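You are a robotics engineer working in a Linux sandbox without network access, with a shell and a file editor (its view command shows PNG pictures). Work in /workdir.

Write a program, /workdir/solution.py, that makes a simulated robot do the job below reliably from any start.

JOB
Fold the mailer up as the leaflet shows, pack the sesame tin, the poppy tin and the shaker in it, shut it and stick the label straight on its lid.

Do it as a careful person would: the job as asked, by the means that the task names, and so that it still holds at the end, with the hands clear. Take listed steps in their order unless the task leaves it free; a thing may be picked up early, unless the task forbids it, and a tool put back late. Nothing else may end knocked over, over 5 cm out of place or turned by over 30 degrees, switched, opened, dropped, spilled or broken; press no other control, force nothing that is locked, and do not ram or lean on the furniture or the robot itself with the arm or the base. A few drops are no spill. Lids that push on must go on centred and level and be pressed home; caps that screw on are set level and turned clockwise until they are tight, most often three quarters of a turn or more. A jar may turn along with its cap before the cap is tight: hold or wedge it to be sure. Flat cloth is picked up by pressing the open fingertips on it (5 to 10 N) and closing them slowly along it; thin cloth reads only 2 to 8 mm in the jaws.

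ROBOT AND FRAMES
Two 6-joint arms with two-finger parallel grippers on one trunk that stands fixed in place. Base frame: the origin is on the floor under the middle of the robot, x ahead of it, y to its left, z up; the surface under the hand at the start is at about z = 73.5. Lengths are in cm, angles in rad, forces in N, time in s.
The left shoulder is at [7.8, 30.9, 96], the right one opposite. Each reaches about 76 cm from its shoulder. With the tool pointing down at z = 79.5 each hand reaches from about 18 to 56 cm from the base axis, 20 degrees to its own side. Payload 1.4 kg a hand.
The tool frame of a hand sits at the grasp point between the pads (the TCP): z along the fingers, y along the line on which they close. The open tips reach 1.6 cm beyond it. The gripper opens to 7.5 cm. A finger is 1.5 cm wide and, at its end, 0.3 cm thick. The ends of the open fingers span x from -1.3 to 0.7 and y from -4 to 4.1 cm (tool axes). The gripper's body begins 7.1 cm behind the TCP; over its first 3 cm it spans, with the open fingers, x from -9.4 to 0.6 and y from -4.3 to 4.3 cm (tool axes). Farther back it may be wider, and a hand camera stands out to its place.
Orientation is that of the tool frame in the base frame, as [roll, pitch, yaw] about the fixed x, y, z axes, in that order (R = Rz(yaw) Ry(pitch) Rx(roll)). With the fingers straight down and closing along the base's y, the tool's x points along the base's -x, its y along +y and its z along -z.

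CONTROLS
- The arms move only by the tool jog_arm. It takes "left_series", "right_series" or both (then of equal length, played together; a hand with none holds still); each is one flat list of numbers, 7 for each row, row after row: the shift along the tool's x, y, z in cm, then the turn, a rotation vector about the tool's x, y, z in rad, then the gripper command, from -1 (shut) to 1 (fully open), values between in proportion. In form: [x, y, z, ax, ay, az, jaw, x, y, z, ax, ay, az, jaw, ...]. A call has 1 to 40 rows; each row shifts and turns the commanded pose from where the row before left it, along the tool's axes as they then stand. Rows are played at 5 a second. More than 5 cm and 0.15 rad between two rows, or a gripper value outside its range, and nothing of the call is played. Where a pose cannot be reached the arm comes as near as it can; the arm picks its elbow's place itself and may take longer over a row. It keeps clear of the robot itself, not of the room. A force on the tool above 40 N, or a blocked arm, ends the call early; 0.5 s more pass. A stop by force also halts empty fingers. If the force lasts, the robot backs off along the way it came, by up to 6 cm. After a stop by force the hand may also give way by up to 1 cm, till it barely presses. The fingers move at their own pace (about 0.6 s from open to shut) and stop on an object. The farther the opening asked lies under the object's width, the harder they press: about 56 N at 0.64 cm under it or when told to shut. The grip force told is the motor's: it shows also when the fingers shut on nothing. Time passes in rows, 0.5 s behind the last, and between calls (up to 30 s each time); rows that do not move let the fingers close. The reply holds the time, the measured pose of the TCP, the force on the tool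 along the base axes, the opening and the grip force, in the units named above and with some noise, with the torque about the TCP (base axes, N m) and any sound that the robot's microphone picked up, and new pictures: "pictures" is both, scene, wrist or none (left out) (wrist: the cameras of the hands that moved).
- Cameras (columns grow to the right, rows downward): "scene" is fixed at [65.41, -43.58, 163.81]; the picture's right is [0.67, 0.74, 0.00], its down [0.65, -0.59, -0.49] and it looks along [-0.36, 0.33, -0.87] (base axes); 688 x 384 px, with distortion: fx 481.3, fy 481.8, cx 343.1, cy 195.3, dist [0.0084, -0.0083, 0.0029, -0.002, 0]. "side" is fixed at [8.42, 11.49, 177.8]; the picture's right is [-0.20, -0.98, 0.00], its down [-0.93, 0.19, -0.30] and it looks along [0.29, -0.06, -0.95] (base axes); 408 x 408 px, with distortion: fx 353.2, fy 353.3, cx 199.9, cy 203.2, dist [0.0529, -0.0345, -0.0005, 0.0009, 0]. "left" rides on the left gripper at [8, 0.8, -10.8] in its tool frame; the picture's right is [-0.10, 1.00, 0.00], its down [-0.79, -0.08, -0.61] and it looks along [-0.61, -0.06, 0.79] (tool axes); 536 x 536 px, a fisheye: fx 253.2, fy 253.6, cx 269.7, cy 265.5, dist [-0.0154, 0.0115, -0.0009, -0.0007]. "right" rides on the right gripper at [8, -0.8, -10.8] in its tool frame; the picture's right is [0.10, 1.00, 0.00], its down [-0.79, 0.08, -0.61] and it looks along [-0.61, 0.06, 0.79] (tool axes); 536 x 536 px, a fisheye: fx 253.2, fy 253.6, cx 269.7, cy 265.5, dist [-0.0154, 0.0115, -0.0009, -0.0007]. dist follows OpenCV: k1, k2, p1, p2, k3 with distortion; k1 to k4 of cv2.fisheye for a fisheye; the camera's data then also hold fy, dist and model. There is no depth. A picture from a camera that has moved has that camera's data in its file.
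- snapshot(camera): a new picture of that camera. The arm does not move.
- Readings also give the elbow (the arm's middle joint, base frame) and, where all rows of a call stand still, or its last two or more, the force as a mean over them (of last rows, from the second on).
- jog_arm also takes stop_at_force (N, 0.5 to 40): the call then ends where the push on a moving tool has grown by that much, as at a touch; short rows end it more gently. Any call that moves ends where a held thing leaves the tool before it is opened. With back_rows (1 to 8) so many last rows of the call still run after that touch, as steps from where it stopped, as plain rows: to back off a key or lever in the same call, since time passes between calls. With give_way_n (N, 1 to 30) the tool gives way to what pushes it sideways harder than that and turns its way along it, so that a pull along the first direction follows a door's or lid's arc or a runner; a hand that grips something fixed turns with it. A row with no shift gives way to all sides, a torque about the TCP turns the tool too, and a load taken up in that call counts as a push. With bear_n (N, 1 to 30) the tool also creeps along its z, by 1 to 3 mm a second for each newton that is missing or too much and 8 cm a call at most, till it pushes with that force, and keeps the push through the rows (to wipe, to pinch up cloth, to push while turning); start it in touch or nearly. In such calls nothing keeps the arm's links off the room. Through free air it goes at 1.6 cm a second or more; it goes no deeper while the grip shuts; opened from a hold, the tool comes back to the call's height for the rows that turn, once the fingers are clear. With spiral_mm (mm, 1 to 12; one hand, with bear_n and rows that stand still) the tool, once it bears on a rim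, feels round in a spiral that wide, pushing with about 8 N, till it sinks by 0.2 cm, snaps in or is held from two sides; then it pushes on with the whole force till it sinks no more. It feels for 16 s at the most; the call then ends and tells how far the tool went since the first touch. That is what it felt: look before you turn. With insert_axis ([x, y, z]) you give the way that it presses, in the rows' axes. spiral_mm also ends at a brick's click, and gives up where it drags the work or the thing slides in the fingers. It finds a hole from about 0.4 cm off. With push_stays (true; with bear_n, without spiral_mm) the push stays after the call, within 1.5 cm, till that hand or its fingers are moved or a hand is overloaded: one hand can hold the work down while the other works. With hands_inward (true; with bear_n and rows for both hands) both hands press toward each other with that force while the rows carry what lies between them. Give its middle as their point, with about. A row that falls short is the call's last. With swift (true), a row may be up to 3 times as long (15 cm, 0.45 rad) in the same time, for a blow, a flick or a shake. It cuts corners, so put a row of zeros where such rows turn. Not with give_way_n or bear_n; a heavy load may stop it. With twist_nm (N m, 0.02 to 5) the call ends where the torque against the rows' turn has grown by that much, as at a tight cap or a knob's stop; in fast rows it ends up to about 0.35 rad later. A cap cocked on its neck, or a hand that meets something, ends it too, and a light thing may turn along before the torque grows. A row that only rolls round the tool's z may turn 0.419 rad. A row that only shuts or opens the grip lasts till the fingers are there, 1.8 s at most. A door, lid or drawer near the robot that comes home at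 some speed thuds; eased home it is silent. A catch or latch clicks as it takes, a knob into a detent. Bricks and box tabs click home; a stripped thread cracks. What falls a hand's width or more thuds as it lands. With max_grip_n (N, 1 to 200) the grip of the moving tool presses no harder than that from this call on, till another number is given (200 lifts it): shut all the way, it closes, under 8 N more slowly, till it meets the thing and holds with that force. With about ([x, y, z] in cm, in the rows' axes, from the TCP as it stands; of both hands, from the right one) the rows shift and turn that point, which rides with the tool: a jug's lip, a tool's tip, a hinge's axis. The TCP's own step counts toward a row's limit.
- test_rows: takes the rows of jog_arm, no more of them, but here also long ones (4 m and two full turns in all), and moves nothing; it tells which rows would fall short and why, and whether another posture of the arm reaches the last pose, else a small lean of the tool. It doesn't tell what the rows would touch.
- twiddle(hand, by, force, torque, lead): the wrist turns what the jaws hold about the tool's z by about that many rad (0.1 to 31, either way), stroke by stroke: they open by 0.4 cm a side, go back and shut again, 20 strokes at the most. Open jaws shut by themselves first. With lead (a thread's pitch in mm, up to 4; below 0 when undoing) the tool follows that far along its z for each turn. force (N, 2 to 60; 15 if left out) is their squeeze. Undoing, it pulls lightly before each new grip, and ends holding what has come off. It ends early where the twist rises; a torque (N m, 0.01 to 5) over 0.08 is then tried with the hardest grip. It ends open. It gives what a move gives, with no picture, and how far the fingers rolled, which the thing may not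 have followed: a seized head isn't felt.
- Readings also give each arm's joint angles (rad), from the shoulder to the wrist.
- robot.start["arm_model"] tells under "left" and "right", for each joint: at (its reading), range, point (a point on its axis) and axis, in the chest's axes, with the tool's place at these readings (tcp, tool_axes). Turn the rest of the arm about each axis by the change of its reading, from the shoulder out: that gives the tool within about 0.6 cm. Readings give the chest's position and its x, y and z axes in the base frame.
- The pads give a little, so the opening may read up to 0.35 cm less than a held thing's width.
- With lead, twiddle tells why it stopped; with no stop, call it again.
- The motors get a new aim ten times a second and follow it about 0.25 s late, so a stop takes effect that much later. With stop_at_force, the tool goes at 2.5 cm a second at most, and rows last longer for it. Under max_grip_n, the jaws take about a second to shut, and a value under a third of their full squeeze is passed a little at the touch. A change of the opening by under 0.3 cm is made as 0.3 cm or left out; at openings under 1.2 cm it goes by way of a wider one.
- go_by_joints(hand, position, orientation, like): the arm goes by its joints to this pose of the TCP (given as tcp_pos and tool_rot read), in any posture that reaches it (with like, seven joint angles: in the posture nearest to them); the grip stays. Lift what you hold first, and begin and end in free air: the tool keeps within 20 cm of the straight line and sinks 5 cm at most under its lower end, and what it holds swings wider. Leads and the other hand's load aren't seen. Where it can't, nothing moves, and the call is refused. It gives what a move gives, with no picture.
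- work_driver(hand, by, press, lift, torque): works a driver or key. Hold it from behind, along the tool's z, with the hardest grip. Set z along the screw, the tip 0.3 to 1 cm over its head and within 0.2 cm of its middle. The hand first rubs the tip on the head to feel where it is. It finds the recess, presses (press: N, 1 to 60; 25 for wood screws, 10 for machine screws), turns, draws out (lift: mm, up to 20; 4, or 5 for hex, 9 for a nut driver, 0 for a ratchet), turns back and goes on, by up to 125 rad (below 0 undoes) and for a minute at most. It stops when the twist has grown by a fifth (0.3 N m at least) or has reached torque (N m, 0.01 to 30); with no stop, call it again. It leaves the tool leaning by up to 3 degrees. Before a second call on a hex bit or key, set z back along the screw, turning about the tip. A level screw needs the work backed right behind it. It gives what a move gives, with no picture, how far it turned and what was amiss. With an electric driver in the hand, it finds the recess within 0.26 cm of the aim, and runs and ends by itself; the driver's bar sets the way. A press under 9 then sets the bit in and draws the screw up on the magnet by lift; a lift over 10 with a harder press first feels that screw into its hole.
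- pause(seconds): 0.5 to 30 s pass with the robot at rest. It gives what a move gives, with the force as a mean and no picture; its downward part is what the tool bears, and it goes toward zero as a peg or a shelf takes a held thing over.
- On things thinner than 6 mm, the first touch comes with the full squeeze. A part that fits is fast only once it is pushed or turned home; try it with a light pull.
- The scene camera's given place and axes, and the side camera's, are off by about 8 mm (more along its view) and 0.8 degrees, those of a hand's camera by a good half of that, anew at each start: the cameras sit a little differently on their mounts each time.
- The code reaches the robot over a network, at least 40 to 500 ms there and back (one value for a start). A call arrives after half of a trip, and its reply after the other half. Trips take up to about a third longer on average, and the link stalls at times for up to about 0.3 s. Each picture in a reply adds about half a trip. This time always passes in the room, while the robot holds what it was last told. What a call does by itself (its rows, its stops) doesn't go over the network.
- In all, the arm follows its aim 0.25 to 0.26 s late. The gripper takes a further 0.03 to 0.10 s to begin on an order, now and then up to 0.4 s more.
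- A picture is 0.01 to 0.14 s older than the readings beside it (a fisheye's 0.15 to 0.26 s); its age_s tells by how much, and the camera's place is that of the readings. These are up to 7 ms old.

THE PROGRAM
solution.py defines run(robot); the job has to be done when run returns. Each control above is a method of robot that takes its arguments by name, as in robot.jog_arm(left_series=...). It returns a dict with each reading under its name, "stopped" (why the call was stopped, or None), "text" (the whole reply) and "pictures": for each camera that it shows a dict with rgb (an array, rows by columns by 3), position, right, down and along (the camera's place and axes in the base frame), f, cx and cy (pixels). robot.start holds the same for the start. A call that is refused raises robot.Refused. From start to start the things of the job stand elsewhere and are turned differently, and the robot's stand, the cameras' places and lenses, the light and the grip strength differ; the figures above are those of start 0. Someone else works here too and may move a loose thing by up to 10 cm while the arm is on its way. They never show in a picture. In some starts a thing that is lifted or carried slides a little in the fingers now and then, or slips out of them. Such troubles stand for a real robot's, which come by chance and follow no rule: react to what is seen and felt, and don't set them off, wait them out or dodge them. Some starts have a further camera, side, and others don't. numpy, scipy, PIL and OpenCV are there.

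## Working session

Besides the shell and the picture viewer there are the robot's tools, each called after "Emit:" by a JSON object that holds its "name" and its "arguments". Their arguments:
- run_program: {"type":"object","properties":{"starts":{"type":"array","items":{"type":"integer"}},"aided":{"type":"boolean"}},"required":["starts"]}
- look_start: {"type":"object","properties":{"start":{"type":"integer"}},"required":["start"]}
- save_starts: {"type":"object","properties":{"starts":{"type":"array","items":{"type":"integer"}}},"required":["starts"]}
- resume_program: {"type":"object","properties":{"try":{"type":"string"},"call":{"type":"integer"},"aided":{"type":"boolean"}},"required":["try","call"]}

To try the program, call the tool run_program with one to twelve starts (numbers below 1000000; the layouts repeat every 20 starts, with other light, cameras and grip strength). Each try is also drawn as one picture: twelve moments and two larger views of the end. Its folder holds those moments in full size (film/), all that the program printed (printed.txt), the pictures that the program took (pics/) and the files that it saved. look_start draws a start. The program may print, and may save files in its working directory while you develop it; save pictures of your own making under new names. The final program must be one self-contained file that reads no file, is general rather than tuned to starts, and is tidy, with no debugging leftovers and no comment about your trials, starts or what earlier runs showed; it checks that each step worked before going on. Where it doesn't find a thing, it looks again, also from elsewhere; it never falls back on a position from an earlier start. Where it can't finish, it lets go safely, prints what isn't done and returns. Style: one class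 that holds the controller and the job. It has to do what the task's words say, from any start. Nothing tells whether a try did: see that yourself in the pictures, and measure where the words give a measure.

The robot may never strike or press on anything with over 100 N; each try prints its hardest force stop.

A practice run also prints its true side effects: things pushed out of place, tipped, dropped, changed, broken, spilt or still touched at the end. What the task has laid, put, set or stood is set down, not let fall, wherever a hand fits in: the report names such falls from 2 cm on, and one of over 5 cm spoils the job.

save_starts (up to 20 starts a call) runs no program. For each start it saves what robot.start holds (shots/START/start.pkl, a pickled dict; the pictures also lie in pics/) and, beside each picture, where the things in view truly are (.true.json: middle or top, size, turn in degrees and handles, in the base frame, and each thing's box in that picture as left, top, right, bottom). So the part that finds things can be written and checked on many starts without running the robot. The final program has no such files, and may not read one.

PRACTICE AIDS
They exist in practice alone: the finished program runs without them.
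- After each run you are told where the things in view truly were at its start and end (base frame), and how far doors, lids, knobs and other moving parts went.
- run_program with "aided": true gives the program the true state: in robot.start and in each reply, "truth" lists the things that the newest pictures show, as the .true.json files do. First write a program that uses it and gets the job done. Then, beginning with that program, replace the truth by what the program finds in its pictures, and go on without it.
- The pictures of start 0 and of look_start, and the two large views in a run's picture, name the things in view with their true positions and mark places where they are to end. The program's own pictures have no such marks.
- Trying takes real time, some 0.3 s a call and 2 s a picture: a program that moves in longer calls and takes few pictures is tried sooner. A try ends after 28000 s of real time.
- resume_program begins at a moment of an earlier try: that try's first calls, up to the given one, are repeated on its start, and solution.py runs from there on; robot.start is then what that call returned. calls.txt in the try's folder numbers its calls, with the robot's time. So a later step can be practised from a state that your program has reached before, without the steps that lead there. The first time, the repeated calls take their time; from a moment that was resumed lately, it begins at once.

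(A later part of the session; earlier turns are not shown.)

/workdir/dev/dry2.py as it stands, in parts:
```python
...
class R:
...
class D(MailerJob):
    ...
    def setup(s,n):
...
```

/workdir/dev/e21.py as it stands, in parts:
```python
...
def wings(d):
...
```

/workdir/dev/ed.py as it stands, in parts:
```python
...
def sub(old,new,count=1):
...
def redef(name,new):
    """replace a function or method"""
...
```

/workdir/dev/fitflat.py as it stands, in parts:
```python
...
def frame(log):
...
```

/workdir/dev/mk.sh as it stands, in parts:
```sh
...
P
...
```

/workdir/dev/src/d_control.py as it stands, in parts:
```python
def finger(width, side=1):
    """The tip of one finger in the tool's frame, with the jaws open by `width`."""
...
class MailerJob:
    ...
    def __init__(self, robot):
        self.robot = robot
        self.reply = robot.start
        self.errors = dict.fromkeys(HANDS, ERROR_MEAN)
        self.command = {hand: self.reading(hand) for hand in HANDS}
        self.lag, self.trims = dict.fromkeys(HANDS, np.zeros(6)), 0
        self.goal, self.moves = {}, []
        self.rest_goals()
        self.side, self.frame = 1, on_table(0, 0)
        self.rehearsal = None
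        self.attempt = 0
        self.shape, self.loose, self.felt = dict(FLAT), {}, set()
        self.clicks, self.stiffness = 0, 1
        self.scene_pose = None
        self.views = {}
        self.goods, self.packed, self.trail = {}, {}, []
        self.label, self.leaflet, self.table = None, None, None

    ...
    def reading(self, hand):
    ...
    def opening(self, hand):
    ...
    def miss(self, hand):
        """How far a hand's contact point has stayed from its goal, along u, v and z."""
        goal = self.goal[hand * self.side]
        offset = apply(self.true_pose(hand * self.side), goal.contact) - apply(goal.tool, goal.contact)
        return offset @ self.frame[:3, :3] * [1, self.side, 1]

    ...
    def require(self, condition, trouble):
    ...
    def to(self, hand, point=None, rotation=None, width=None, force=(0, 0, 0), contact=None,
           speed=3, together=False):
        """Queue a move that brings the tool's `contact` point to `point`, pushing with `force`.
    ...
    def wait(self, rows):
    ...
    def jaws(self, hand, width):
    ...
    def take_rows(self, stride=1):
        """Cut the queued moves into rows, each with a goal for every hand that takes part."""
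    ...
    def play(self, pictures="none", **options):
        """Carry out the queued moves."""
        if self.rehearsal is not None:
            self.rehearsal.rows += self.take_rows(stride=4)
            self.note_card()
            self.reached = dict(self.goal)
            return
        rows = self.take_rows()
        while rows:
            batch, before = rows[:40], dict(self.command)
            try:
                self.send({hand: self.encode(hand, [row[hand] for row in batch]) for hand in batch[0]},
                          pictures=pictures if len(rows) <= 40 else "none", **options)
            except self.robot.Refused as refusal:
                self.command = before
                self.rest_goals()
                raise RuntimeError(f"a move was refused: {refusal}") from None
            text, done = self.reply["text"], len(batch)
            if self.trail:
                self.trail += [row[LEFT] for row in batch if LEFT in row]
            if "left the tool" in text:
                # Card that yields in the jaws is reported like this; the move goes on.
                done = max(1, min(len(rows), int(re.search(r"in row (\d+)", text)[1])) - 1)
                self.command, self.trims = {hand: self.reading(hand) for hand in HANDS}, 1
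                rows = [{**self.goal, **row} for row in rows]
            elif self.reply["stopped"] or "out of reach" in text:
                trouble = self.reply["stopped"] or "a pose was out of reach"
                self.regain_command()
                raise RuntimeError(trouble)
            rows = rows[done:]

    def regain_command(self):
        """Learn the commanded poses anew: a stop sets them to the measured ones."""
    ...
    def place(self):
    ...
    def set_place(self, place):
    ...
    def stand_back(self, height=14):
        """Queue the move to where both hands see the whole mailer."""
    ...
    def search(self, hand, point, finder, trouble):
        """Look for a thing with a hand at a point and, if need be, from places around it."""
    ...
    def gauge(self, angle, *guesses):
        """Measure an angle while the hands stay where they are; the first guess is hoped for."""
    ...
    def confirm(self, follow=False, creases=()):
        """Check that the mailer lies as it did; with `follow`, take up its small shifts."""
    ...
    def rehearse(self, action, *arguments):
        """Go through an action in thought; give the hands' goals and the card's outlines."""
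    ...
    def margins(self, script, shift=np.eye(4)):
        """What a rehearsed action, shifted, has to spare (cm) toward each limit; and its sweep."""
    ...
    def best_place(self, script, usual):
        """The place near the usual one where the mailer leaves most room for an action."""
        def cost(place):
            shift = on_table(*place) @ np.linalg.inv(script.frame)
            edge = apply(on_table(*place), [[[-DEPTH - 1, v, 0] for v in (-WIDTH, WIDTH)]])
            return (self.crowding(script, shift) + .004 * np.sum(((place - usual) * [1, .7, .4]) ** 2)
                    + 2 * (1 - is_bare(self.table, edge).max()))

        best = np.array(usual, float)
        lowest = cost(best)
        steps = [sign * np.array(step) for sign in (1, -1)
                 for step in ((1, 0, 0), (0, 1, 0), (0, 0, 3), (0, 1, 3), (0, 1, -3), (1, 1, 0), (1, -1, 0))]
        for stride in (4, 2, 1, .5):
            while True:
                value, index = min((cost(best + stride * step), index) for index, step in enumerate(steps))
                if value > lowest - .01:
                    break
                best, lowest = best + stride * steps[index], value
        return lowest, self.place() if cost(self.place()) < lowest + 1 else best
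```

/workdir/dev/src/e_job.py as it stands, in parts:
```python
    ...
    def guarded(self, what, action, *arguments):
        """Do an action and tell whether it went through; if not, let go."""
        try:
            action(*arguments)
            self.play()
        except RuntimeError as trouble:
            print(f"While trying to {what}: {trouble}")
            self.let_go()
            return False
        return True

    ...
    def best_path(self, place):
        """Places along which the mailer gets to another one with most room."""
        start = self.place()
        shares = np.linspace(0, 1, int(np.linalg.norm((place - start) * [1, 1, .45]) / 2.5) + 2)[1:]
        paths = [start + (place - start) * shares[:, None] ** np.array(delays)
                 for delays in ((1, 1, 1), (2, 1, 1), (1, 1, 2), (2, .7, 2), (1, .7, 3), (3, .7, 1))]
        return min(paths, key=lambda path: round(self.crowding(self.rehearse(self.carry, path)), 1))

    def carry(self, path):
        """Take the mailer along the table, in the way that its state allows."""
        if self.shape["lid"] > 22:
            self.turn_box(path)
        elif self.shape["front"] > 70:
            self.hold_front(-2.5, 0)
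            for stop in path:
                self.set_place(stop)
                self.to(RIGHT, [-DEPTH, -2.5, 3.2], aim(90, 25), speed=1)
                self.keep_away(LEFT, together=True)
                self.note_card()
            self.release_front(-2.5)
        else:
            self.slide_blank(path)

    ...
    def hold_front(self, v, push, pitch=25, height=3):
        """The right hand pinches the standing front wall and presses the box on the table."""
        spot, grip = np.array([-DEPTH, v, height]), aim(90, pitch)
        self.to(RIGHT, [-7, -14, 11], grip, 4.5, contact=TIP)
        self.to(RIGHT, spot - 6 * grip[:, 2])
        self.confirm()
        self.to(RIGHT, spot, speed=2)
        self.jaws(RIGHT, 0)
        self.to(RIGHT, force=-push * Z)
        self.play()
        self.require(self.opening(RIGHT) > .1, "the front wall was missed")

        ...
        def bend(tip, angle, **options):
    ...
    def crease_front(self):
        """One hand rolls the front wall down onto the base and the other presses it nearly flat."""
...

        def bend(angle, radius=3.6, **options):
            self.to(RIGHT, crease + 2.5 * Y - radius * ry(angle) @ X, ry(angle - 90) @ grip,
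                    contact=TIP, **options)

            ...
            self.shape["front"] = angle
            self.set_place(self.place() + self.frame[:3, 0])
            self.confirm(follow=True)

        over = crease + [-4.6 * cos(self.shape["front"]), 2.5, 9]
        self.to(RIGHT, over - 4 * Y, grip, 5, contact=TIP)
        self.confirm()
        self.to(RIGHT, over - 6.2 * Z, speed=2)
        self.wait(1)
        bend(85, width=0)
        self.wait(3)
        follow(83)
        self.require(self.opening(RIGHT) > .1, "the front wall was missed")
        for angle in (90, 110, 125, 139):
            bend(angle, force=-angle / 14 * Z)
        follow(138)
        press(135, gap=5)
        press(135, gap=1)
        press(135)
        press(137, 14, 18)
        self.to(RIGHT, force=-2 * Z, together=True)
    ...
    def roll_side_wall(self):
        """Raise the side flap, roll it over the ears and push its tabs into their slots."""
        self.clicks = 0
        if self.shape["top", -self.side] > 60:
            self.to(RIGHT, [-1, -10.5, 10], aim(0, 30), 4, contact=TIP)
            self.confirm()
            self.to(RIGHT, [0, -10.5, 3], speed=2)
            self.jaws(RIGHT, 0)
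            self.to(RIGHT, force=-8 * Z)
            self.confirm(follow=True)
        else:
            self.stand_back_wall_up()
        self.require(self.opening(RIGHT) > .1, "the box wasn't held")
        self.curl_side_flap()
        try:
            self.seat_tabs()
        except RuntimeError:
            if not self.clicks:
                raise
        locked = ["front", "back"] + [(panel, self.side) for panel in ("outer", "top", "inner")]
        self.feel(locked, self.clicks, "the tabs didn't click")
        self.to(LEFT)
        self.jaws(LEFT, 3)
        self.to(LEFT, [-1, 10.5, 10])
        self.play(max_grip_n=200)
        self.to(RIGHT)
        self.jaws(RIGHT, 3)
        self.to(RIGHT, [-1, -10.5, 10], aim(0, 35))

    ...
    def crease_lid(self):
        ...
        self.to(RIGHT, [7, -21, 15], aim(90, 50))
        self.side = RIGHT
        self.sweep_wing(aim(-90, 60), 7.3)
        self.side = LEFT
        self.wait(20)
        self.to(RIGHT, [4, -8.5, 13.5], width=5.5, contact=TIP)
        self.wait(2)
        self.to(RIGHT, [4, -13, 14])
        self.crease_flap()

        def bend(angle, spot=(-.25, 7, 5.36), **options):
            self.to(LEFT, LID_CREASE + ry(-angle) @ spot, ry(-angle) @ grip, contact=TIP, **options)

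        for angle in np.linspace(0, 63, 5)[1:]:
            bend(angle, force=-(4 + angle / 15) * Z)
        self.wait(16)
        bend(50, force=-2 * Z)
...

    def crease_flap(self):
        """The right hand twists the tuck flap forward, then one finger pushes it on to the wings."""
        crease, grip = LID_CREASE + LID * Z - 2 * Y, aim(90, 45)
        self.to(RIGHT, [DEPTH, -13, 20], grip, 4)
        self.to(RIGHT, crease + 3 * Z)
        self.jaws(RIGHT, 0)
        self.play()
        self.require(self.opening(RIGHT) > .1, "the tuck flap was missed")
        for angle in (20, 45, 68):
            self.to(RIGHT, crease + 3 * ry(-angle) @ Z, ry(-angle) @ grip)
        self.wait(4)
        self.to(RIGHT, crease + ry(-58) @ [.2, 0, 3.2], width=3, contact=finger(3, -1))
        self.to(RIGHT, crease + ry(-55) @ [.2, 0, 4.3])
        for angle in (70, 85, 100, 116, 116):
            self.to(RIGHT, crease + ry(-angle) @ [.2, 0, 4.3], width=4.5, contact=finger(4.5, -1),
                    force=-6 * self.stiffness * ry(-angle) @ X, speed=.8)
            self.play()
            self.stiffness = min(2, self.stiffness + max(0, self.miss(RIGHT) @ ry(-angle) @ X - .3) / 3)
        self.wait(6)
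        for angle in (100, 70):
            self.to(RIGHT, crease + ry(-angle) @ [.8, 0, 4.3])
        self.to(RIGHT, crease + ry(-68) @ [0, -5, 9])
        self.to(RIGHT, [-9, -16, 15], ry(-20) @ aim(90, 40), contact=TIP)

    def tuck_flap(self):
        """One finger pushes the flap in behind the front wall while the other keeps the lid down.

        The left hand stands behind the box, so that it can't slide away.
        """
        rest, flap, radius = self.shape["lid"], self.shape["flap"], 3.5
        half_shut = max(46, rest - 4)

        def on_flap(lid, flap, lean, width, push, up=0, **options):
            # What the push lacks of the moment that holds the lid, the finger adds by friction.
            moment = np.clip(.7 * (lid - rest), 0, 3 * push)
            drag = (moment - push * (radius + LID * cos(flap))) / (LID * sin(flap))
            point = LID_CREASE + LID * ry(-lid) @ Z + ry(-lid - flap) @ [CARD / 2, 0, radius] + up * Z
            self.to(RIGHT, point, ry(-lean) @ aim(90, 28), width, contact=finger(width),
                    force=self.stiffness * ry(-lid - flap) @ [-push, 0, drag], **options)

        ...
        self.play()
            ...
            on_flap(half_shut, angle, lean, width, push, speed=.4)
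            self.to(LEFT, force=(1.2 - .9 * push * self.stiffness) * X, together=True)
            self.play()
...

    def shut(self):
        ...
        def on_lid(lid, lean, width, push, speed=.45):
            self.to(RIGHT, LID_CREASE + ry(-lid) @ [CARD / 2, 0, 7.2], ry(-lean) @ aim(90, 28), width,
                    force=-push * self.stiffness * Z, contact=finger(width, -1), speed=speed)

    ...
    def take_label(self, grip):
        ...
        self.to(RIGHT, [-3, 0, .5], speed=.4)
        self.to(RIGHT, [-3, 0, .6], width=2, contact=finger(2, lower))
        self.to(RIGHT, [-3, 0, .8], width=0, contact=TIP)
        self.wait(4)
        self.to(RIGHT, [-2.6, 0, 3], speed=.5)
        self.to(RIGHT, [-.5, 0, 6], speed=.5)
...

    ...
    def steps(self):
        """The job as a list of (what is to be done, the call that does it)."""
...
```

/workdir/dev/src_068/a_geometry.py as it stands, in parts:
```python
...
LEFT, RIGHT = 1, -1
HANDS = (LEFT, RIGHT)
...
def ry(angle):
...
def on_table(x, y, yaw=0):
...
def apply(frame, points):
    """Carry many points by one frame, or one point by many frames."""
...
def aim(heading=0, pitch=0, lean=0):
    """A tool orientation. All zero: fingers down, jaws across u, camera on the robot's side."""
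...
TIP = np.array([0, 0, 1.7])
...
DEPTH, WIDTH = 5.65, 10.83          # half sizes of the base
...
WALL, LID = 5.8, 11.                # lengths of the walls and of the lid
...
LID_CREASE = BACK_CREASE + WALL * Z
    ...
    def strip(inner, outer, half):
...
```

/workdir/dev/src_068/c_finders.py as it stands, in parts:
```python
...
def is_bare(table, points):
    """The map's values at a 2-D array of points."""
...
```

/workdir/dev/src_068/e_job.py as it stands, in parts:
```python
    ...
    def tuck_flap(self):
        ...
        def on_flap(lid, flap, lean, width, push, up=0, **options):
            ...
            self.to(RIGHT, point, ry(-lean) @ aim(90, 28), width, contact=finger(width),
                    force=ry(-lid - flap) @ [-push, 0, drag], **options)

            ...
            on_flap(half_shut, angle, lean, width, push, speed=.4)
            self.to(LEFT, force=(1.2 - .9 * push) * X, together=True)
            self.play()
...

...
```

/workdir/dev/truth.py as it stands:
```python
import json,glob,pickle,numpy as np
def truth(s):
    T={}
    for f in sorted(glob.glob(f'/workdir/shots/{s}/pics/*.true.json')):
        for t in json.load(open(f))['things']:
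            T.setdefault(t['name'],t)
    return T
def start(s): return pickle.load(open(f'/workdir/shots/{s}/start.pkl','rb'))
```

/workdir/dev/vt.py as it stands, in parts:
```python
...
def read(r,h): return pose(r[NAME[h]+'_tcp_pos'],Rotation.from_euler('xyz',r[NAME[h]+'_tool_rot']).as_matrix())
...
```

```bash
cd /workdir/dev; cat > p.py <<'E'
from ed import *
sub("force=self.stiffness * ry(-lid - flap)","force=ry(-lid - flap)")
sub("push * self.stiffness) * X","push) * X")
sub("push * self.stiffness * Z","push * Z")
sub("self.clicks, self.stiffness = 0, 1","self.clicks = 0")
redef('crease_flap','''
    def crease_flap(self):
        """The right hand twists the tuck flap forward, then one finger pushes it on to the wings."""
        crease, grip = LID_CREASE + LID * Z - 2 * Y, aim(90, 45)

        def on_flap(angle, push, width=4.5):
            self.to(RIGHT, crease + ry(-angle) @ [.2, 0, 4], width=width, contact=finger(width, -1),
                    force=-push * ry(-angle) @ [1, 0, .15], speed=.8)

        self.to(RIGHT, [DEPTH, -13, 20], grip, 4)
        self.to(RIGHT, crease + 3 * Z)
        self.jaws(RIGHT, 0)
        self.play()
        self.require(self.opening(RIGHT) > .1, "the tuck flap was missed")
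        for angle in (20, 45, 68):
            self.to(RIGHT, crease + 3 * ry(-angle) @ Z, ry(-angle) @ grip)
        self.shape["flap"] = 60
        self.confirm(follow=True)
        self.to(RIGHT, crease + ry(-58) @ [.2, 0, 3.2], width=3, contact=finger(3, -1))
        on_flap(55, 0, 3)
        push = 3.5
        for angle in (70, 85, 100, 116):
            on_flap(angle, push)
            self.play()
            push = np.clip(push + self.miss(RIGHT) @ ry(-angle) @ X, 2, 8)
        on_flap(118, push + 1)
        self.wait(8)
        on_flap(100, 1)
        on_flap(65, 0)
        self.to(RIGHT, crease + ry(-68) @ [0, -5, 9])
        self.to(RIGHT, [-9, -16, 15], ry(-20) @ aim(90, 40), contact=TIP)
''')
sub("""        self.wait(1)
        bend(132, 7.5)
        self.to(RIGHT, [-3, -8, 12], aim(90, 25))
        self.play()
""","""        self.play()
        clear = 8 + np.clip(self.miss(LEFT)[0], 0, 2)
        bend(137, clear, speed=1.5)
        bend(122, clear + 1, speed=1.5)
        self.to(RIGHT, [-3, -8, 12], aim(90, 25))
""")
sub("""            text, done = self.reply["text"], len(batch)
            if self.trail:
                self.trail += [row[LEFT] for row in batch if LEFT in row]
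            if "left the tool" in text:
                # Card that yields in the jaws is reported like this; the move goes on.
                done = max(1, min(len(rows), int(re.search(r"in row (\\d+)", text)[1])) - 1)
                self.command, self.trims = {hand: self.reading(hand) for hand in HANDS}, 1
                rows = [{**self.goal, **row} for row in rows]
            elif self.reply["stopped"] or "out of reach" in text:
                trouble = self.reply["stopped"] or "a pose was out of reach"
                self.regain_command()
                raise RuntimeError(trouble)
            rows = rows[done:]
""","""            text, goals = self.reply["text"], dict(self.goal)
            if self.trail:
                self.trail += [row[LEFT] for row in batch if LEFT in row]
            if "left the tool" in text:
                # Card that yields in the jaws is reported like this; the move goes on.
                done = max(1, min(len(rows), int(re.search(r"in row (\\d+)", text)[1])) - 1)
                self.regain_command()
                self.goal, self.moves = goals, [{**goals, **row} for row in rows[done:]]
                rows = self.take_rows()
            elif self.reply["stopped"] or "out of reach" in text:
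                trouble = self.reply["stopped"] or "a pose was out of reach"
                self.regain_command()
                raise RuntimeError(trouble)
            else:
                rows = rows[40:]
""")
sub("""        self.to(RIGHT, [-3, 0, .6], width=2, contact=finger(2, lower))
        self.to(RIGHT, [-3, 0, .8], width=0, contact=TIP)
        self.wait(4)
""","""        for width in (3.3, 2.6, 1.9, 1.3):
            self.to(RIGHT, [-2.9, 0, .6], width=width, contact=finger(width, lower))
        self.wait(2)
        self.to(RIGHT, [-2.9, 0, .8], width=0, contact=TIP)
        self.wait(6)
""")
sub("""        goal = self.goal[hand * self.side]
        offset =""","""        if self.rehearsal is not None:
            return np.zeros(3)
        goal = self.goal[hand * self.side]
        offset =""")
E
python3 p.py; sed -n 1,135p src/a_geometry.py
```

```text
"""Fold a mailer, pack two tins and a shaker in it, shut it and label it.

Lengths are in cm, forces in N and angles in degrees, except for joint angles (rad).
Moves are written in the mailer's frame: the origin is on the table under the middle of its
base, u points from the front wall to the back wall, v to the left and z up.
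"""
import re
from contextlib import suppress
from functools import partial
from types import SimpleNamespace

import cv2
import numpy as np
from scipy.optimize import least_squares
from scipy.spatial import cKDTree
from scipy.spatial.transform import Rotation

X, Y, Z = np.eye(3)
LEFT, RIGHT = 1, -1
HANDS = (LEFT, RIGHT)
NAME = {LEFT: "left", RIGHT: "right"}
TABLE = 73.5
ATTEMPTS = 5
FELT, ANY = None, -90               # in place of the least angle that a crease has to show


# ---------------------------------------------------------------- rigid motions

def sin(angle):
    return np.sin(np.radians(angle))


def cos(angle):
    return np.cos(np.radians(angle))


def bearing(vector):
    return np.degrees(np.arctan2(vector[1], vector[0]))


def spin(axis, radians):
    """Rotation matrices about coordinate axis 0, 1 or 2."""
    matrix = np.zeros(np.shape(radians) + (3, 3))
    i, j = (axis + 1) % 3, (axis + 2) % 3
    matrix[..., axis, axis] = 1
    matrix[..., i, i] = matrix[..., j, j] = np.cos(radians)
    matrix[..., j, i] = np.sin(radians)
    matrix[..., i, j] = -matrix[..., j, i]
    return matrix


def rx(angle):
    return spin(0, np.radians(angle))


def ry(angle):
    return spin(1, np.radians(angle))


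def rz(angle):
    return spin(2, np.radians(angle))


def pose(position=(0, 0, 0), rotation=np.eye(3)):
    matrix = np.zeros(np.shape(position)[:-1] + (4, 4))
    matrix[..., :3, :3], matrix[..., :3, 3], matrix[..., 3, 3] = rotation, position, 1
    return matrix


def on_table(x, y, yaw=0):
    return pose([x, y, TABLE], rz(yaw))


def apply(frame, points):
    """Carry many points by one frame, or one point by many frames."""
    return (frame[..., :3, :3] @ np.asarray(points, float)[..., None])[..., 0] + frame[..., :3, 3]


def rotvec(rotation):
    return Rotation.from_matrix(rotation).as_rotvec()


def blend(first, second, share, point=np.zeros(3)):
    """The pose between two others for which `point` travels on a straight line."""
    turn = rotvec(first[:3, :3].T @ second[:3, :3])
    rotation = first[:3, :3] @ Rotation.from_rotvec(share * turn).as_matrix()
    place = (1 - share) * apply(first, point) + share * apply(second, point)
    return pose(place - rotation @ point, rotation)


def aim(heading=0, pitch=0, lean=0):
    """A tool orientation. All zero: fingers down, jaws across u, camera on the robot's side."""
    return rz(heading) @ rx(lean) @ ry(-pitch) @ np.diag([-1., 1, -1])


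# ---------------------------------------------------------------- the arms

TIP = np.array([0, 0, 1.7])
WRIST_TO_TCP = np.array([4.4, 0, 16.63])
FLANGE = np.array([[0, 0, 1.], [0, 1, 0], [-1, 0, 0]])
UPPER_ARM, FOREARM, WRIST_LINK = np.array([0, 0, 26.4]), np.array([24.5, 0, 6]), 7.4
JOINT_RANGE = np.array([[-2.583, -1.535, .035, -1.535, .035, -2.059],
                        [3.019, 2.059, 3.054, 1.535, 3.106, 2.059]])
STIFFNESS = np.array([80, 80, 80, 10, 10, 10.])       # N m per rad of the joint servos
FLEX = np.array([.1, 0, .03, .1, .12, .1])            # unread give, as a share of the servos'
STICTION = np.array([4, 11, 10, 8, 5, 4]) * 1e-3      # lag of a joint behind its command
# What is calibrated in an arm: six joint offsets, six bendings per N m of gravity, the camera's
# shift and turn, and the tool's shift in the posture HOME, where the readings are nearly right.
ERROR_MEAN = np.r_[0, -.3, .45, -.85, 0, 0, 0, .025, .13, .42, .6, .4, -.15, 0, .13, 0, .15, 0, .53, 0, .53]
ERROR_SPREAD = np.r_[.4, .3, .55, 1.5, 1.5, 3.5, .001, .02, [.1] * 4, [.35] * 3, [.25] * 3, [.15] * 3]
HOME = np.array([0, .2, 2.16, .7, np.pi / 2, 0])


def shoulder(hand):
    return np.array([6, 30 * hand, 96.])


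def links(hand, joints):
    """Origins and orientations of the six links of an arm, and the tool's pose."""
    q = np.moveaxis(joints, -1, 0)
    turns = [spin(2, -hand * q[0])]
    for axis, angle in ((1, q[1]), (1, q[2] - np.pi / 2), (1, q[3]),
                        (2, hand * (q[4] - np.pi / 2)), (0, -hand * q[5])):
        turns.append(turns[-1] @ spin(axis, angle))
    origins = [shoulder(hand) + turns[0] @ np.zeros(3)]
    for turn, link in zip(turns, (2 * X, UPPER_ARM, FOREARM, WRIST_LINK * X, np.zeros(3))):
        origins.append(origins[-1] + turn @ link)
    tool = turns[5] @ FLANGE
    return origins, turns, pose(origins[5] + tool @ WRIST_TO_TCP, tool)


def forward(hand, joints):
    return links(hand, joints)[2]
```

```bash
cd /workdir/dev; cat > p.py <<'E'
from ed import *
redef('crease_flap','''
    def at_flap(self, angle, spot, width, **options):
        """Queue a move of the right hand's nearer finger to a spot in the standing flap's frame."""
        self.to(RIGHT, LID_CREASE + LID * Z + ry(-angle) @ spot, ry(-min(angle, 68)) @ aim(90, 45), width,
                **{"contact": finger(width, -1), **options})

    def twist_flap(self):
        """The right hand pinches the tuck flap and twists it forward as far as its wrist goes."""
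        self.at_flap(0, [0, -13, 3], 4, contact=TIP)
        self.at_flap(0, [0, -2, 3], 4, contact=TIP)
        self.jaws(RIGHT, 0)
        self.play()
        self.require(self.opening(RIGHT) > .1, "the tuck flap was missed")
        for angle in (20, 45, 68):
            self.at_flap(angle, [0, -2, 3], 0)
        self.shape["flap"] = 60
        self.confirm(follow=True)
        self.at_flap(60, [.2, -2, 3.2], 3)

    def crease_flap(self):
        """One finger pushes the tuck flap down on to the wings, as hard as it takes."""
        def press(angle, push):
            self.at_flap(angle, [.2, -2, 4], 4.5, force=-push * ry(-angle) @ [1, 0, .15], speed=.8)

        for _ in range(3):
            if self.shape["flap"] < 15:
                self.twist_flap()
            else:
                self.at_flap(self.shape["flap"] - 12, [0, -7, 9], 4.5)
            press(self.shape["flap"] - 5, 0)
            push = 3.5
            for angle in (70, 85, 100, 116):
                press(angle, push)
                self.play()
                push = np.clip(push + self.miss(RIGHT) @ ry(-angle) @ X, 2, 8)
            press(118, push + 1)
            self.wait(8)
            press(100, 1)
            press(65, 0)
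            self.at_flap(65, [0, -7, 9], 4.5)
            self.to(RIGHT, [-9, -16, 15], ry(-20) @ aim(90, 40), contact=TIP)
            if self.gauge("flap", {"flap": 60}, {"flap": 35}) > 46:
                return
        raise RuntimeError("the tuck flap didn't fold")
''')
E
python3 p.py; ./mk.sh; (OMP_NUM_THREADS=1 LIM=0.3 timeout 550 python3 dry2.py 2>&1 | cut -c1-200 | tail -60)
```

```text
0 calls 155 t 603 cpu 18  | crease front wall HH:-1.3
1 calls 160 t 619 cpu 24  | crease front wall HH:-1.3
2 calls 155 t 605 cpu 16  | find things cF:-0.4 | clear table cF:-0.4 | fold left back ear cF:-0.4 | crease front wall HH:-1.3
3 calls 154 t 596 cpu 17  | crease front wall HH:-1.3
4 calls 153 t 602 cpu 18  | raise walls lT:0.3 | crease front wall HH:-1.3 | shut lid rF:-3.4
5 calls 154 t 594 cpu 18  | crease front wall HH:-1.3
6 calls 154 t 593 cpu 18  | crease front wall HH:-1.3
7 calls 154 t 598 cpu 19  | crease front wall HH:-1.3
8 calls 154 t 591 cpu 18  | crease front wall HH:-1.3
9 calls 155 t 598 cpu 16  | crease front wall HH:-1.3
10 calls 155 t 603 cpu 17  | find things cF:-0.6 cL:-0.3 | clear table cF:-0.6 cL:-0.3 | fold left back ear cF:-0.6 cL:-0.3 | crease front wall HH:-1.3
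11 calls 164 t 635 cpu 21  | crease front wall HH:-1.3
12 calls 155 t 598 cpu 16  | find things cF:-0.2 | clear table cF:-0.2 | fold left back ear cF:-0.2 | crease front wall HH:-1.3
13 calls 157 t 605 cpu 17  | crease front wall HH:-1.3
14 calls 159 t 613 cpu 17  | crease front wall HH:-1.3
15 calls 154 t 595 cpu 15  | crease front wall HH:-1.3
16 calls 157 t 611 cpu 15  | crease front wall HH:-1.3
17 calls 148 t 580 cpu 16  | crease front wall HH:-1.3
18 calls 155 t 599 cpu 16  | find things cF:-0.6 | clear table cF:-0.6 | fold left back ear cF:-0.6 | crease front wall HH:-1.3
19 calls 157 t 617 cpu 17  | find things cL:-0.6 | clear table cL:-0.6 | fold left back ear cL:-0.6 | crease front wall HH:-1.3 | stick label on rF:0.1
```

```bash
cd /workdir/dev; cat dry2.py; sed -n 136,277p src/a_geometry.py
```

```text
"""dry run of the planner and all steps with a perfect robot and perfect eyes: dry2.py starts..."""
import sys,os,glob,time
exec(''.join(open(f).read() for f in sorted(glob.glob('/workdir/dev/src/*.py'))))
from truth import start,truth
np.set_printoptions(precision=1,suppress=True,linewidth=220)
LEAF={0:(62.5,-6,-2),1:(58.5,-7,3),2:(73,0,0),3:(67,3,0),4:(58.5,10,7),5:(64.5,-5.7,2),6:(60,-7,0),7:(63,-17,0),8:(66,0,-3),9:(61,-12,0),10:(63,-9,-2),11:(61,4,0),12:(65,-5,2),13:(60.5,4,0),14:(59.5,-7,-7),15:(69.5,8,0),16:(66.5,-12,0),17:(73,10,0),18:(67.5,-18,-2),19:(65,-1,0)}
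EDGE={2:25,17:24,10:19,19:19,8:19,3:19,5:19,12:19,15:19}
class R:
    def __init__(s,n): s.start=start(n);s.r={**s.start,'text':'click','stopped':None}
class D(MailerJob):
    def send(s,series,**k):
        s.reply=s.robot.r;s.n+=1;s.t+=.7+.2*len(next(iter(series.values())))
    def true_pose(s,h): return s.reached[h].tool if hasattr(s,'reached') else super().true_pose(h)
    def take_rows(s,stride=1):
        rows=super().take_rows(stride)
        if s.rehearsal is None and rows: s.rows+=[{**s.reached,**r} for r in rows];s.card.append(rim_points(s.shape))
        return rows
    def measure2(s): pass
    def photograph(s): s.play();s.views={1:0,-1:0}
    def holds(s,c): return True
    def require(s,c,t):
        if 'spot' in t: assert c
    def find_goods(s,v,n): return n
    def find_feeder(s,v): return True
    def measure(s,spread,guesses=({},)): return SimpleNamespace(shape={**s.shape,**guesses[0]},points=999,share=1)
    def label_is_on(s): return True
    def trim_command(s): pass
    def set_aside(s,n,w=None): super().set_aside(n,w);s.notes.append(n[:3]+str(s.goods[n]))
    def carry(s,p):
        super().carry(p)
        if s.rehearsal is None: s.notes.append('->'+str(p[-1]))
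    def search_blank(s,v): return s.true
    def fit_loosely(s,v,sh): return None
    def setup(s,n):
        T=truth(n);m=T['mailer'];s.true={**FLAT,'x':m['centre'][0],'y':m['centre'][1],'yaw':m['yaw']+90};s.n=s.t=0
        s.goods={k:np.array(T[k]['centre'][:2]) for k in GOODS};s.label=np.array([*T['label']['centre'][:2],T['label']['yaw']+90]);s.leaflet=on_table(*LEAF[n])
        g=plane(WORK_AREA,0,MAP_STEP);s.table=(g[...,0]>EDGE.get(n,15))&(g[...,1]<55)
    def survey(s):
        s.photograph=lambda:(s.play(),setattr(s,'views',{h:SimpleNamespace() for h in HANDS}))
        try: super().survey()
        except Exception: pass
        s.shape=s.true;s.set_place(s.place())
def one(n,verbose):
    d=D(R(n));d.setup(n);t0=time.time();out=[]
    for what,step in d.steps():
        d.rows=[];d.card=[];d.notes=[];step();d.play()
        if not d.rows: continue
        sp,B=d.margins(SimpleNamespace(rows=d.rows,card=[rim_points(d.shape)] if 'find' in what else d.card))
        hh=(np.linalg.norm(B[1][0][:,:,None]-B[2][0][:,None],axis=-1)-B[1][1][:,None]-B[2][1]).min()
        w=[f'{k}:{v:.1f}' for k,v in zip('lJ lT rJ rT cF cL lF lL rF rL HH'.split(),[*sp,hh]) if v<LIM]
        if w or verbose: out.append(' '.join([what.replace(' the ',' ').replace(' a ',' '),*(d.notes if verbose else []),*w]))
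    print(n,f'calls {d.n} t {d.t:.0f} cpu {time.time()-t0:.0f}',('\n  ' if verbose else ' | ').join(['']+out),flush=True)
LIM=float(os.environ.get('LIM',1))
if __name__=='__main__':
    from multiprocessing import Pool
    A=[int(x) for x in sys.argv[1:]] or range(20);Pool(2).starmap(one,[(n,len(A)<3) for n in A],1)
def solve_arm(hand, tool):
    """Joint angles for tool poses, and how far (rad) they stay inside the arm's limits."""
    x, y, z = np.moveaxis(apply(tool, -WRIST_TO_TCP) - shoulder(hand), -1, 0)
    swing = np.arctan2(y, x)
    wrist = spin(2, -swing) @ tool[..., :3, :3] @ FLANGE.T
    pitch = np.arctan2(-wrist[..., 2, 0], wrist[..., 0, 0])
    out, up = np.hypot(x, y) - 2 - WRIST_LINK * np.cos(pitch), z + WRIST_LINK * np.sin(pitch)
    upper, fore, span = UPPER_ARM[2], np.linalg.norm(FOREARM), np.hypot(out, up)
    bend = np.arccos(np.clip((span ** 2 - upper ** 2 - fore ** 2) / (2 * upper * fore), -1, 1))
    lift = np.arctan2(out, up) - np.arctan2(fore * np.sin(bend), upper + fore * np.cos(bend))
    elbow = bend + np.arctan2(FOREARM[2], FOREARM[0])
    joints = np.stack([-hand * swing, lift, elbow, pitch - lift - elbow + np.pi / 2,
                       hand * np.arcsin(np.clip(wrist[..., 1, 0], -1, 1)) + np.pi / 2,
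                       hand * np.arctan2(wrist[..., 1, 2], wrist[..., 1, 1])], -1)
    room = np.minimum(joints - JOINT_RANGE[0], JOINT_RANGE[1] - joints).min(-1)
    return joints, np.minimum(room, (upper + fore - span - 1.2) / 12)


def torques(hand, origins, turns, point, force):
    """Joint torques (N m) of a force that acts at a point."""
    axes = (-hand * Z, Y, Y, Y, hand * Z, -hand * X)
    return np.stack([np.sum(np.cross(point - origin, force) * (turn @ axis), -1) / 100
                     for origin, turn, axis in zip(origins, turns, axes)], -1)


def gravity(hand, joints):
    """Joint torques of the arm's own weight."""
    at, turns, _ = links(hand, joints)
    masses = ((1.24, (at[1] + at[2]) / 2), (.85, (at[2] + at[3]) / 2),
              (.46, at[4] + turns[3] @ (3.95 * Z)), (.35, at[4] + turns[4] @ (3.5 * X)),
              (.6, at[4] + turns[5] @ (7.6 * X)))
    return sum(torques(hand, at, turns, centre, -9.81 * mass * Z) * (np.arange(6) <= link)
               for link, (mass, centre) in enumerate(masses, 1))


def joint_error(hand, joints, errors):
    """How far the joints truly stand from their readings."""
    return np.radians(errors[:6] + errors[6:12] * gravity(hand, joints))


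def arm_shift(hand, errors):
    """How far a whole arm truly stands from where it is drawn."""
    return (forward(hand, HOME) - forward(hand, HOME + np.radians(errors[:6])))[:3, 3] + errors[18:]


def true_tool(hand, joints, errors):
    return pose(arm_shift(hand, errors)) @ forward(hand, joints + joint_error(hand, joints, errors))


def camera_mount(nominal, errors):
    """The camera's true pose in the tool's frame."""
    turn = Rotation.from_rotvec(errors[15:18], degrees=True).as_matrix()
    return pose(nominal[:3, 3] + errors[12:15], turn @ nominal[:3, :3])


# ---------------------------------------------------------------- the mailer

CARD = .28                          # thickness
DEPTH, WIDTH = 5.65, 10.83          # half sizes of the base
EAR, WING = 10.48, 9.73             # v of the ears' and the wings' creases
WALL, LID = 5.8, 11.                # lengths of the walls and of the lid
BACK_CREASE = np.array([DEPTH, 0, CARD / 2])
LID_CREASE = BACK_CREASE + WALL * Z


def draw_blank():
    """The flat blank as {panel: (parent, point on its crease, axis that folds it up, outline)}."""
    def mirrored(half):
        return half + [(u, -v) for u, v in half[::-1]]

    def strip(inner, outer, half):
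        return [(-half, inner), (half, inner), (half, outer), (-half, outer)]

    ear = [(5.9, EAR), (11.2, EAR), (11.15, 13.4), (9.75, 15.8), (6.1, 15.8)]
    panels = {
        "base": (None, (0, 0), Z, mirrored([(-DEPTH, WIDTH), (DEPTH, WIDTH)])),
        "front": ("base", (-DEPTH, 0), Y,
                  mirrored([(-DEPTH, EAR), (-11.4, EAR), (-11.4, 1.1), (-10.5, .5)])),
        "back": ("base", (DEPTH, 0), -Y, mirrored([(DEPTH, EAR), (11.45, EAR)])),
        "lid": ("back", (11.45, 0), -Y, mirrored([(11.45, WING), (22.45, WING)])),
        "flap": ("lid", (22.45, 0), -Y,
                 mirrored([(22.45, 9.32), (26.2, 9.2), (27.4, 8.6), (27.86, 7.4)])),
    }
    for side in HANDS:
        for name, parent, crease, outline in (
                ("front ear", "front", EAR, [(-u, v) for u, v in ear]),
                ("back ear", "back", EAR, ear),
                ("outer", "base", WIDTH, strip(WIDTH, 16.62, 5.8)),
                ("top", ("outer", side), 16.62, strip(16.62, 17.32, 5.4)),
                ("inner", ("top", side), 17.32,
                 [(v, u) for u, v in mirrored([(17.32, 5.35), (23, 5.15), (23, 4.1), (23.3, 3.9),
                                               (23.3, 2.1), (23, 1.9)])]),
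                ("wing", "lid", WING,
                 [(11.7, WING), (13, 12.3), (16.4, 14.7), (20.1, 14.7), (21.75, WING)])):
            panels[name, side] = (parent, (0, side * crease), side * X,
                                  [(u, side * v) for u, v in outline])
    return panels


def sample_outlines(panels, step=.7):
    """Points along all outlines: their place, direction, panel, and whether they are corners."""
    samples = []
    for index, (_, _, _, outline) in enumerate(panels.values()):
        corners = np.c_[outline, np.zeros(len(outline))]
        for start, end in zip(corners, np.roll(corners, -1, 0)):
            length = np.linalg.norm(end - start)
            samples += [(start + share * (end - start), (end - start) / length, index, share == 0)
                        for share in np.linspace(0, 1, int(length / step) + 1, endpoint=False)]
    return map(np.array, zip(*samples))


PANELS = draw_blank()
RIM, RIM_DIRECTION, RIM_PANEL, RIM_CORNER = sample_outlines(PANELS)
RIM_STARTS = np.flatnonzero(np.diff(RIM_PANEL)) + 1
PLACE = ("x", "y", "yaw")
# A mailer's shape is a dict of its pose and the angle of each panel's crease. "tilt" lifts the
# base about the back crease and leaves the back wall as it stands.
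FLAT = dict.fromkeys(PLACE + ("z", "roll", "tilt") + tuple(PANELS)[1:], 0.)


def panel_frames(shape):
    """For each panel, the motion that takes it from the flat blank's mid-plane into the room."""
    frames = {"base": pose([shape["x"], shape["y"], TABLE + CARD / 2 + shape["z"]], rz(shape["yaw"]))
              @ pose(DEPTH * X, ry(shape["tilt"]) @ rx(shape["roll"])) @ pose(-DEPTH * X)}
    for name, (parent, (u, v), axis, _) in PANELS.items():
        if parent:
            angle = shape[name] + shape["tilt"] * (name == "back")
            turn = cv2.Rodrigues(axis * np.radians(angle))[0]
            frames[name] = frames[parent] @ pose([u, v, 0] - turn @ [u, v, 0], turn)
    return np.array(list(frames.values()))


def rim_points(shape, eye=None):
    """The outline points in the room; with an eye, on the faces that it sees."""
    frames = panel_frames(shape)
    if eye is not None:
        normals = frames[:, :3, 2]
        facing = np.sign(np.sum((eye - frames[:, :3, 3]) * normals, 1, keepdims=True))
        frames[:, :3, 3] += CARD / 2 * facing * normals
    return apply(frames[RIM_PANEL], RIM)
```

```bash
cd /workdir/dev; sed -n '/def arm_balls/,/^def /p' src/*.py | head -40; cat > t25.py <<'E'
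from dry2 import *
d=D(R(0));d.setup(0);d.shape={**d.true,'back':44,'front':54};d.set_place((34,3,-12));d.rows=[];d.card=[];d.notes=[];d.stand_back();d.play();d.rows=[]
d.crease_front();d.play()
sp,B=d.margins(SimpleNamespace(rows=d.rows,card=d.card))
hh=(np.linalg.norm(B[1][0][:,:,None]-B[2][0][:,None],axis=-1)-B[1][1][:,None]-B[2][1])
I=np.linalg.inv(d.frame)
for i,r in enumerate(d.rows):
    if hh[i].min()<1.5: print(i,round(hh[i].min(),1),np.array(np.unravel_index(hh[i].argmin(),hh[i].shape)),(I@r[1].tool)[:3,3],(I@r[-1].tool)[:3,3])
E
python3 t25.py; LIM=1 python3 dry2.py 4 | tail -6
```

```text
def arm_balls(hand, joints, widths):
    """Centres and radii of balls that cover a gripper and its wrist in a series of postures."""
    at, turns, tool = links(hand, joints)
    balls = [(at[4] + 4 * turns[3][..., 2], 4), (at[3], 4), (apply(tool, [8.3, .8 * hand, -12.4]), 2.4)]
    for side in (-1, 1):
        jaw = tool[..., :3, 1] * side * widths[..., None] / 2
        for x, y, z, radius in ((0, .15, 1.3, .4), (-1.2, .4, -.8, 1.2), (-4, .8, -2.6, 1),
                                (-8, .8, -3.8, .8), (0, 1, -4.5, 1)):
            balls.append((apply(tool, [x, side * y, z]) + jaw, radius))
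        balls += [(apply(tool, [x, side * 2.8, -8.5]), 1.8) for x in (-1, -8)]
    centres, radii = zip(*balls)
    return np.stack(centres, -2), np.array(radii)


def finger(width, side=1):
41 1.0 [ 6 13] [-3.8  9.5  5.7] [-2.9  1.5  3.4]
42 0.6 [ 6 13] [-3.1  9.5  5. ] [-2.9  1.5  3.4]
43 0.6 [ 6 13] [-3.   9.5  5. ] [-2.9  1.5  3.4]
44 0.6 [ 6 13] [-3.   9.5  4.9] [-2.9  1.5  3.4]
45 0.7 [ 9 16] [-2.5  9.5  4.5] [-2.9  1.5  3.4]
46 0.3 [ 6 13] [-2.5  9.5  4.5] [-1.9  1.5  4.2]
47 0.3 [ 6 13] [-2.5  9.5  4.5] [-0.8  1.5  5. ]
48 0.8 [ 9 13] [-2.5  9.5  4.5] [0.2 1.5 5.8]
49 1.0 [ 9 13] [-2.5  9.5  4.5] [1.2 1.5 6.5]
50 -0.4 [ 9 13] [-2.5  9.5  4.5] [0.8 1.5 7.4]
51 -1.3 [ 9 13] [-2.5  9.5  4.5] [0.3 1.5 8.2]
52 -0.9 [ 9 13] [-2.5  9.5  4.5] [-0.1  1.5  9. ]
53 0.8 [9 6] [-2.5  9.5  4.5] [-0.7 -0.5  9.9]
  roll right side wall ->[42. 12.  0.]
  pack tins and shaker
  crease wings
  crease lid
  shut lid ->[41.  6.  0.] rF:-3.4
  stick label on ->[44.  6. 30.] rF:0.5
```

```bash
cd /workdir/dev; cat > p.py <<'E'
from ed import *
sub("""        def bend(angle, radius=3.6, **options):
            self.to(RIGHT, crease + 2.5 * Y - radius * ry(angle) @ X, ry(angle - 90) @ grip,
                    contact=TIP, **options)""","""        def bend(angle, radius=3.6, v=2.5, **options):
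            self.to(RIGHT, crease + ry(angle) @ [-radius, v, 0], ry(angle - 90) @ grip, contact=TIP, **options)""")
sub("""        bend(122, clear + 1, speed=1.5)
        self.to(RIGHT, [-3, -8, 12], aim(90, 25))""","""        bend(130, clear + 1.5, -1)
        self.to(RIGHT, [-2, -8, 12], aim(90, 25))""")
E
python3 p.py; python3 t25.py; cat > t26.py <<'E'
from dry2 import *
d=D(R(4));d.setup(4)
for what,step in d.steps()[:14]:
    d.rows=[];d.card=[];d.notes=[];step();d.play()
print(d.label,d.place())
sc=d.rehearse(d.shut)
for p in [(42,12,0),(41,6,0),(41,9,0),(41,10,-10),(41,10,10)]:
    print(p,d.margins(sc,on_table(*p)@np.linalg.inv(sc.frame))[0], d.margins(d.rehearse(d.carry,d.best_path(np.array(p)+.01)))[0])
E
python3 t26.py
```

```text
41 1.0 [ 6 13] [-3.8  9.5  5.7] [-2.9  1.5  3.4]
42 0.6 [ 6 13] [-3.1  9.5  5. ] [-2.9  1.5  3.4]
43 0.6 [ 6 13] [-3.   9.5  5. ] [-2.9  1.5  3.4]
44 0.6 [ 6 13] [-3.   9.5  4.9] [-2.9  1.5  3.4]
45 0.7 [ 9 16] [-2.5  9.5  4.5] [-2.9  1.5  3.4]
46 0.3 [ 6 13] [-2.5  9.5  4.5] [-1.9  1.5  4.2]
47 0.3 [ 6 13] [-2.5  9.5  4.5] [-0.8  1.5  5. ]
48 0.8 [ 9 13] [-2.5  9.5  4.5] [0.2 1.5 5.8]
49 1.0 [ 9 13] [-2.5  9.5  4.5] [1.2 1.5 6.5]
50 1.1 [ 9 13] [-2.5  9.5  4.5] [ 1.3 -0.2  7.5]
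[ 34.9 -31.7  27. ] [42. 12.  0.]
(42, 12, 0) [ 0.9 14.7  6.6  8.  22.6  8.4 30.3  7.1 14.  18.6] [ 2.1 11.4 12.8 11.4 22.6  8.4 42.9 12.   1.9 14.7]
(41, 6, 0) [ 2.4 13.9 12.4  6.8 16.6  9.9 24.4  8.6  9.9 20.1] [ 3.2 11.4 11.  11.4 16.6  8.9 36.9 12.  -3.3 14.7]
(41, 9, 0) [ 2.5 13.9  9.9  7.  19.6  9.6 27.2  8.3 11.7 19.8] [ 3.2 11.4 11.5 11.4 19.6  9.  39.9 12.  -1.2 14.7]
(41, 10, -10) [-3.9 17.7  8.1  5.8 20.2  8.1 26.8  6.4 13.6 19.7] [-0.3 11.4  9.3 11.4 20.2  8.1 40.6 11.1  1.9 14.7]
(41, 10, 10) [ 6.  10.8  9.4  8.1 20.1 10.2 29.6  9.3 12.8 19.7] [ 3.2 11.4 11.5 11.4 20.1  9.3 40.1 12.   1.9 13.9]
```

```bash
cd /workdir/dev; OMP_NUM_THREADS=1 LIM=0.5 python3 - > dry_old.txt <<'E'
from dry2 import *
from multiprocessing import Pool
Pool(2).starmap(one,[(n,True) for n in range(20)],1)
E
cat > p.py <<'E'
from ed import *
sub('''        def cost(place):
            shift = on_table(*place) @ np.linalg.inv(script.frame)
            edge = apply(on_table(*place), [[[-DEPTH - 1, v, 0] for v in (-WIDTH, WIDTH)]])
            return (self.crowding(script, shift) + .004 * np.sum(((place - usual) * [1, .7, .4]) ** 2)
                    + 2 * (1 - is_bare(self.table, edge).max()))

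        best = np.array(usual, float)
''','''        def cost(place, carried=True):
            shift = on_table(*place) @ np.linalg.inv(script.frame)
            edge = apply(on_table(*place), [[[-DEPTH - 1, v, 0] for v in (-WIDTH, WIDTH)]])
            return (self.crowding(script, shift) + carried * self.crowding(arrival, shift, .5)
                    + .004 * np.sum(((place - usual) * [1, .7, .4]) ** 2)
                    + 2 * (1 - is_bare(self.table, edge).max()))

        arrival, best = self.rehearse(self.carry, [self.place()]), np.array(usual, float)
''')
sub("if cost(self.place()) < lowest + 1","if cost(self.place(), False) < lowest + 1")
redef('crowding','''
    def crowding(self, script, shift=np.eye(4), room=2):
        """Zero if a rehearsed action has `room` to spare everywhere, else the more the tighter it is."""
        return np.sum(np.maximum(room - self.margins(script, shift)[0], 0) ** 2)
''')
sub('''        """Take the mailer along the table, in the way that its state allows."""
''','''        """Take the mailer along the table, in the way that its state allows."""
        self.side = 1
''')
E
python3 p.py;  OMP_NUM_THREADS=1 LIM=0.5 python3 - > dry_new.txt <<'E'
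from dry2 import *
from multiprocessing import Pool
Pool(2).starmap(one,[(n,True) for n in range(20)],1)
E
python3 - <<'E'
import re
def L(f): 
    return {int(b.split()[0]):b.split('\n')[1:] for b in re.split(r'\n(?=\d)',open(f).read().strip())}
a,b=L('dry_old.txt'),L('dry_new.txt')
for k in range(20):
    for x,y in zip(a[k],b[k]):
        if x!=y: print(k,x,'=>',y)
E
```

```text
2   fold left back ear ->[33.  3.  0.] cF:-0.4 =>   fold left back ear ->[33. -1.  0.] cF:-0.4
2   raise walls =>   raise walls ->[33.   6.  -1.5]
4   shut lid ->[41.  6.  0.] rF:-3.4 =>   shut lid ->[42.  7.  6.] rF:0.2
19   stick label on ->[44.  6. 30.] rF:0.1 =>   stick label on ->[44.  8. 30.]
```

```bash
cd /workdir/dev; ./mk.sh; rm -rf src_072; cp -r src src_072
```

```text
(no output)
```

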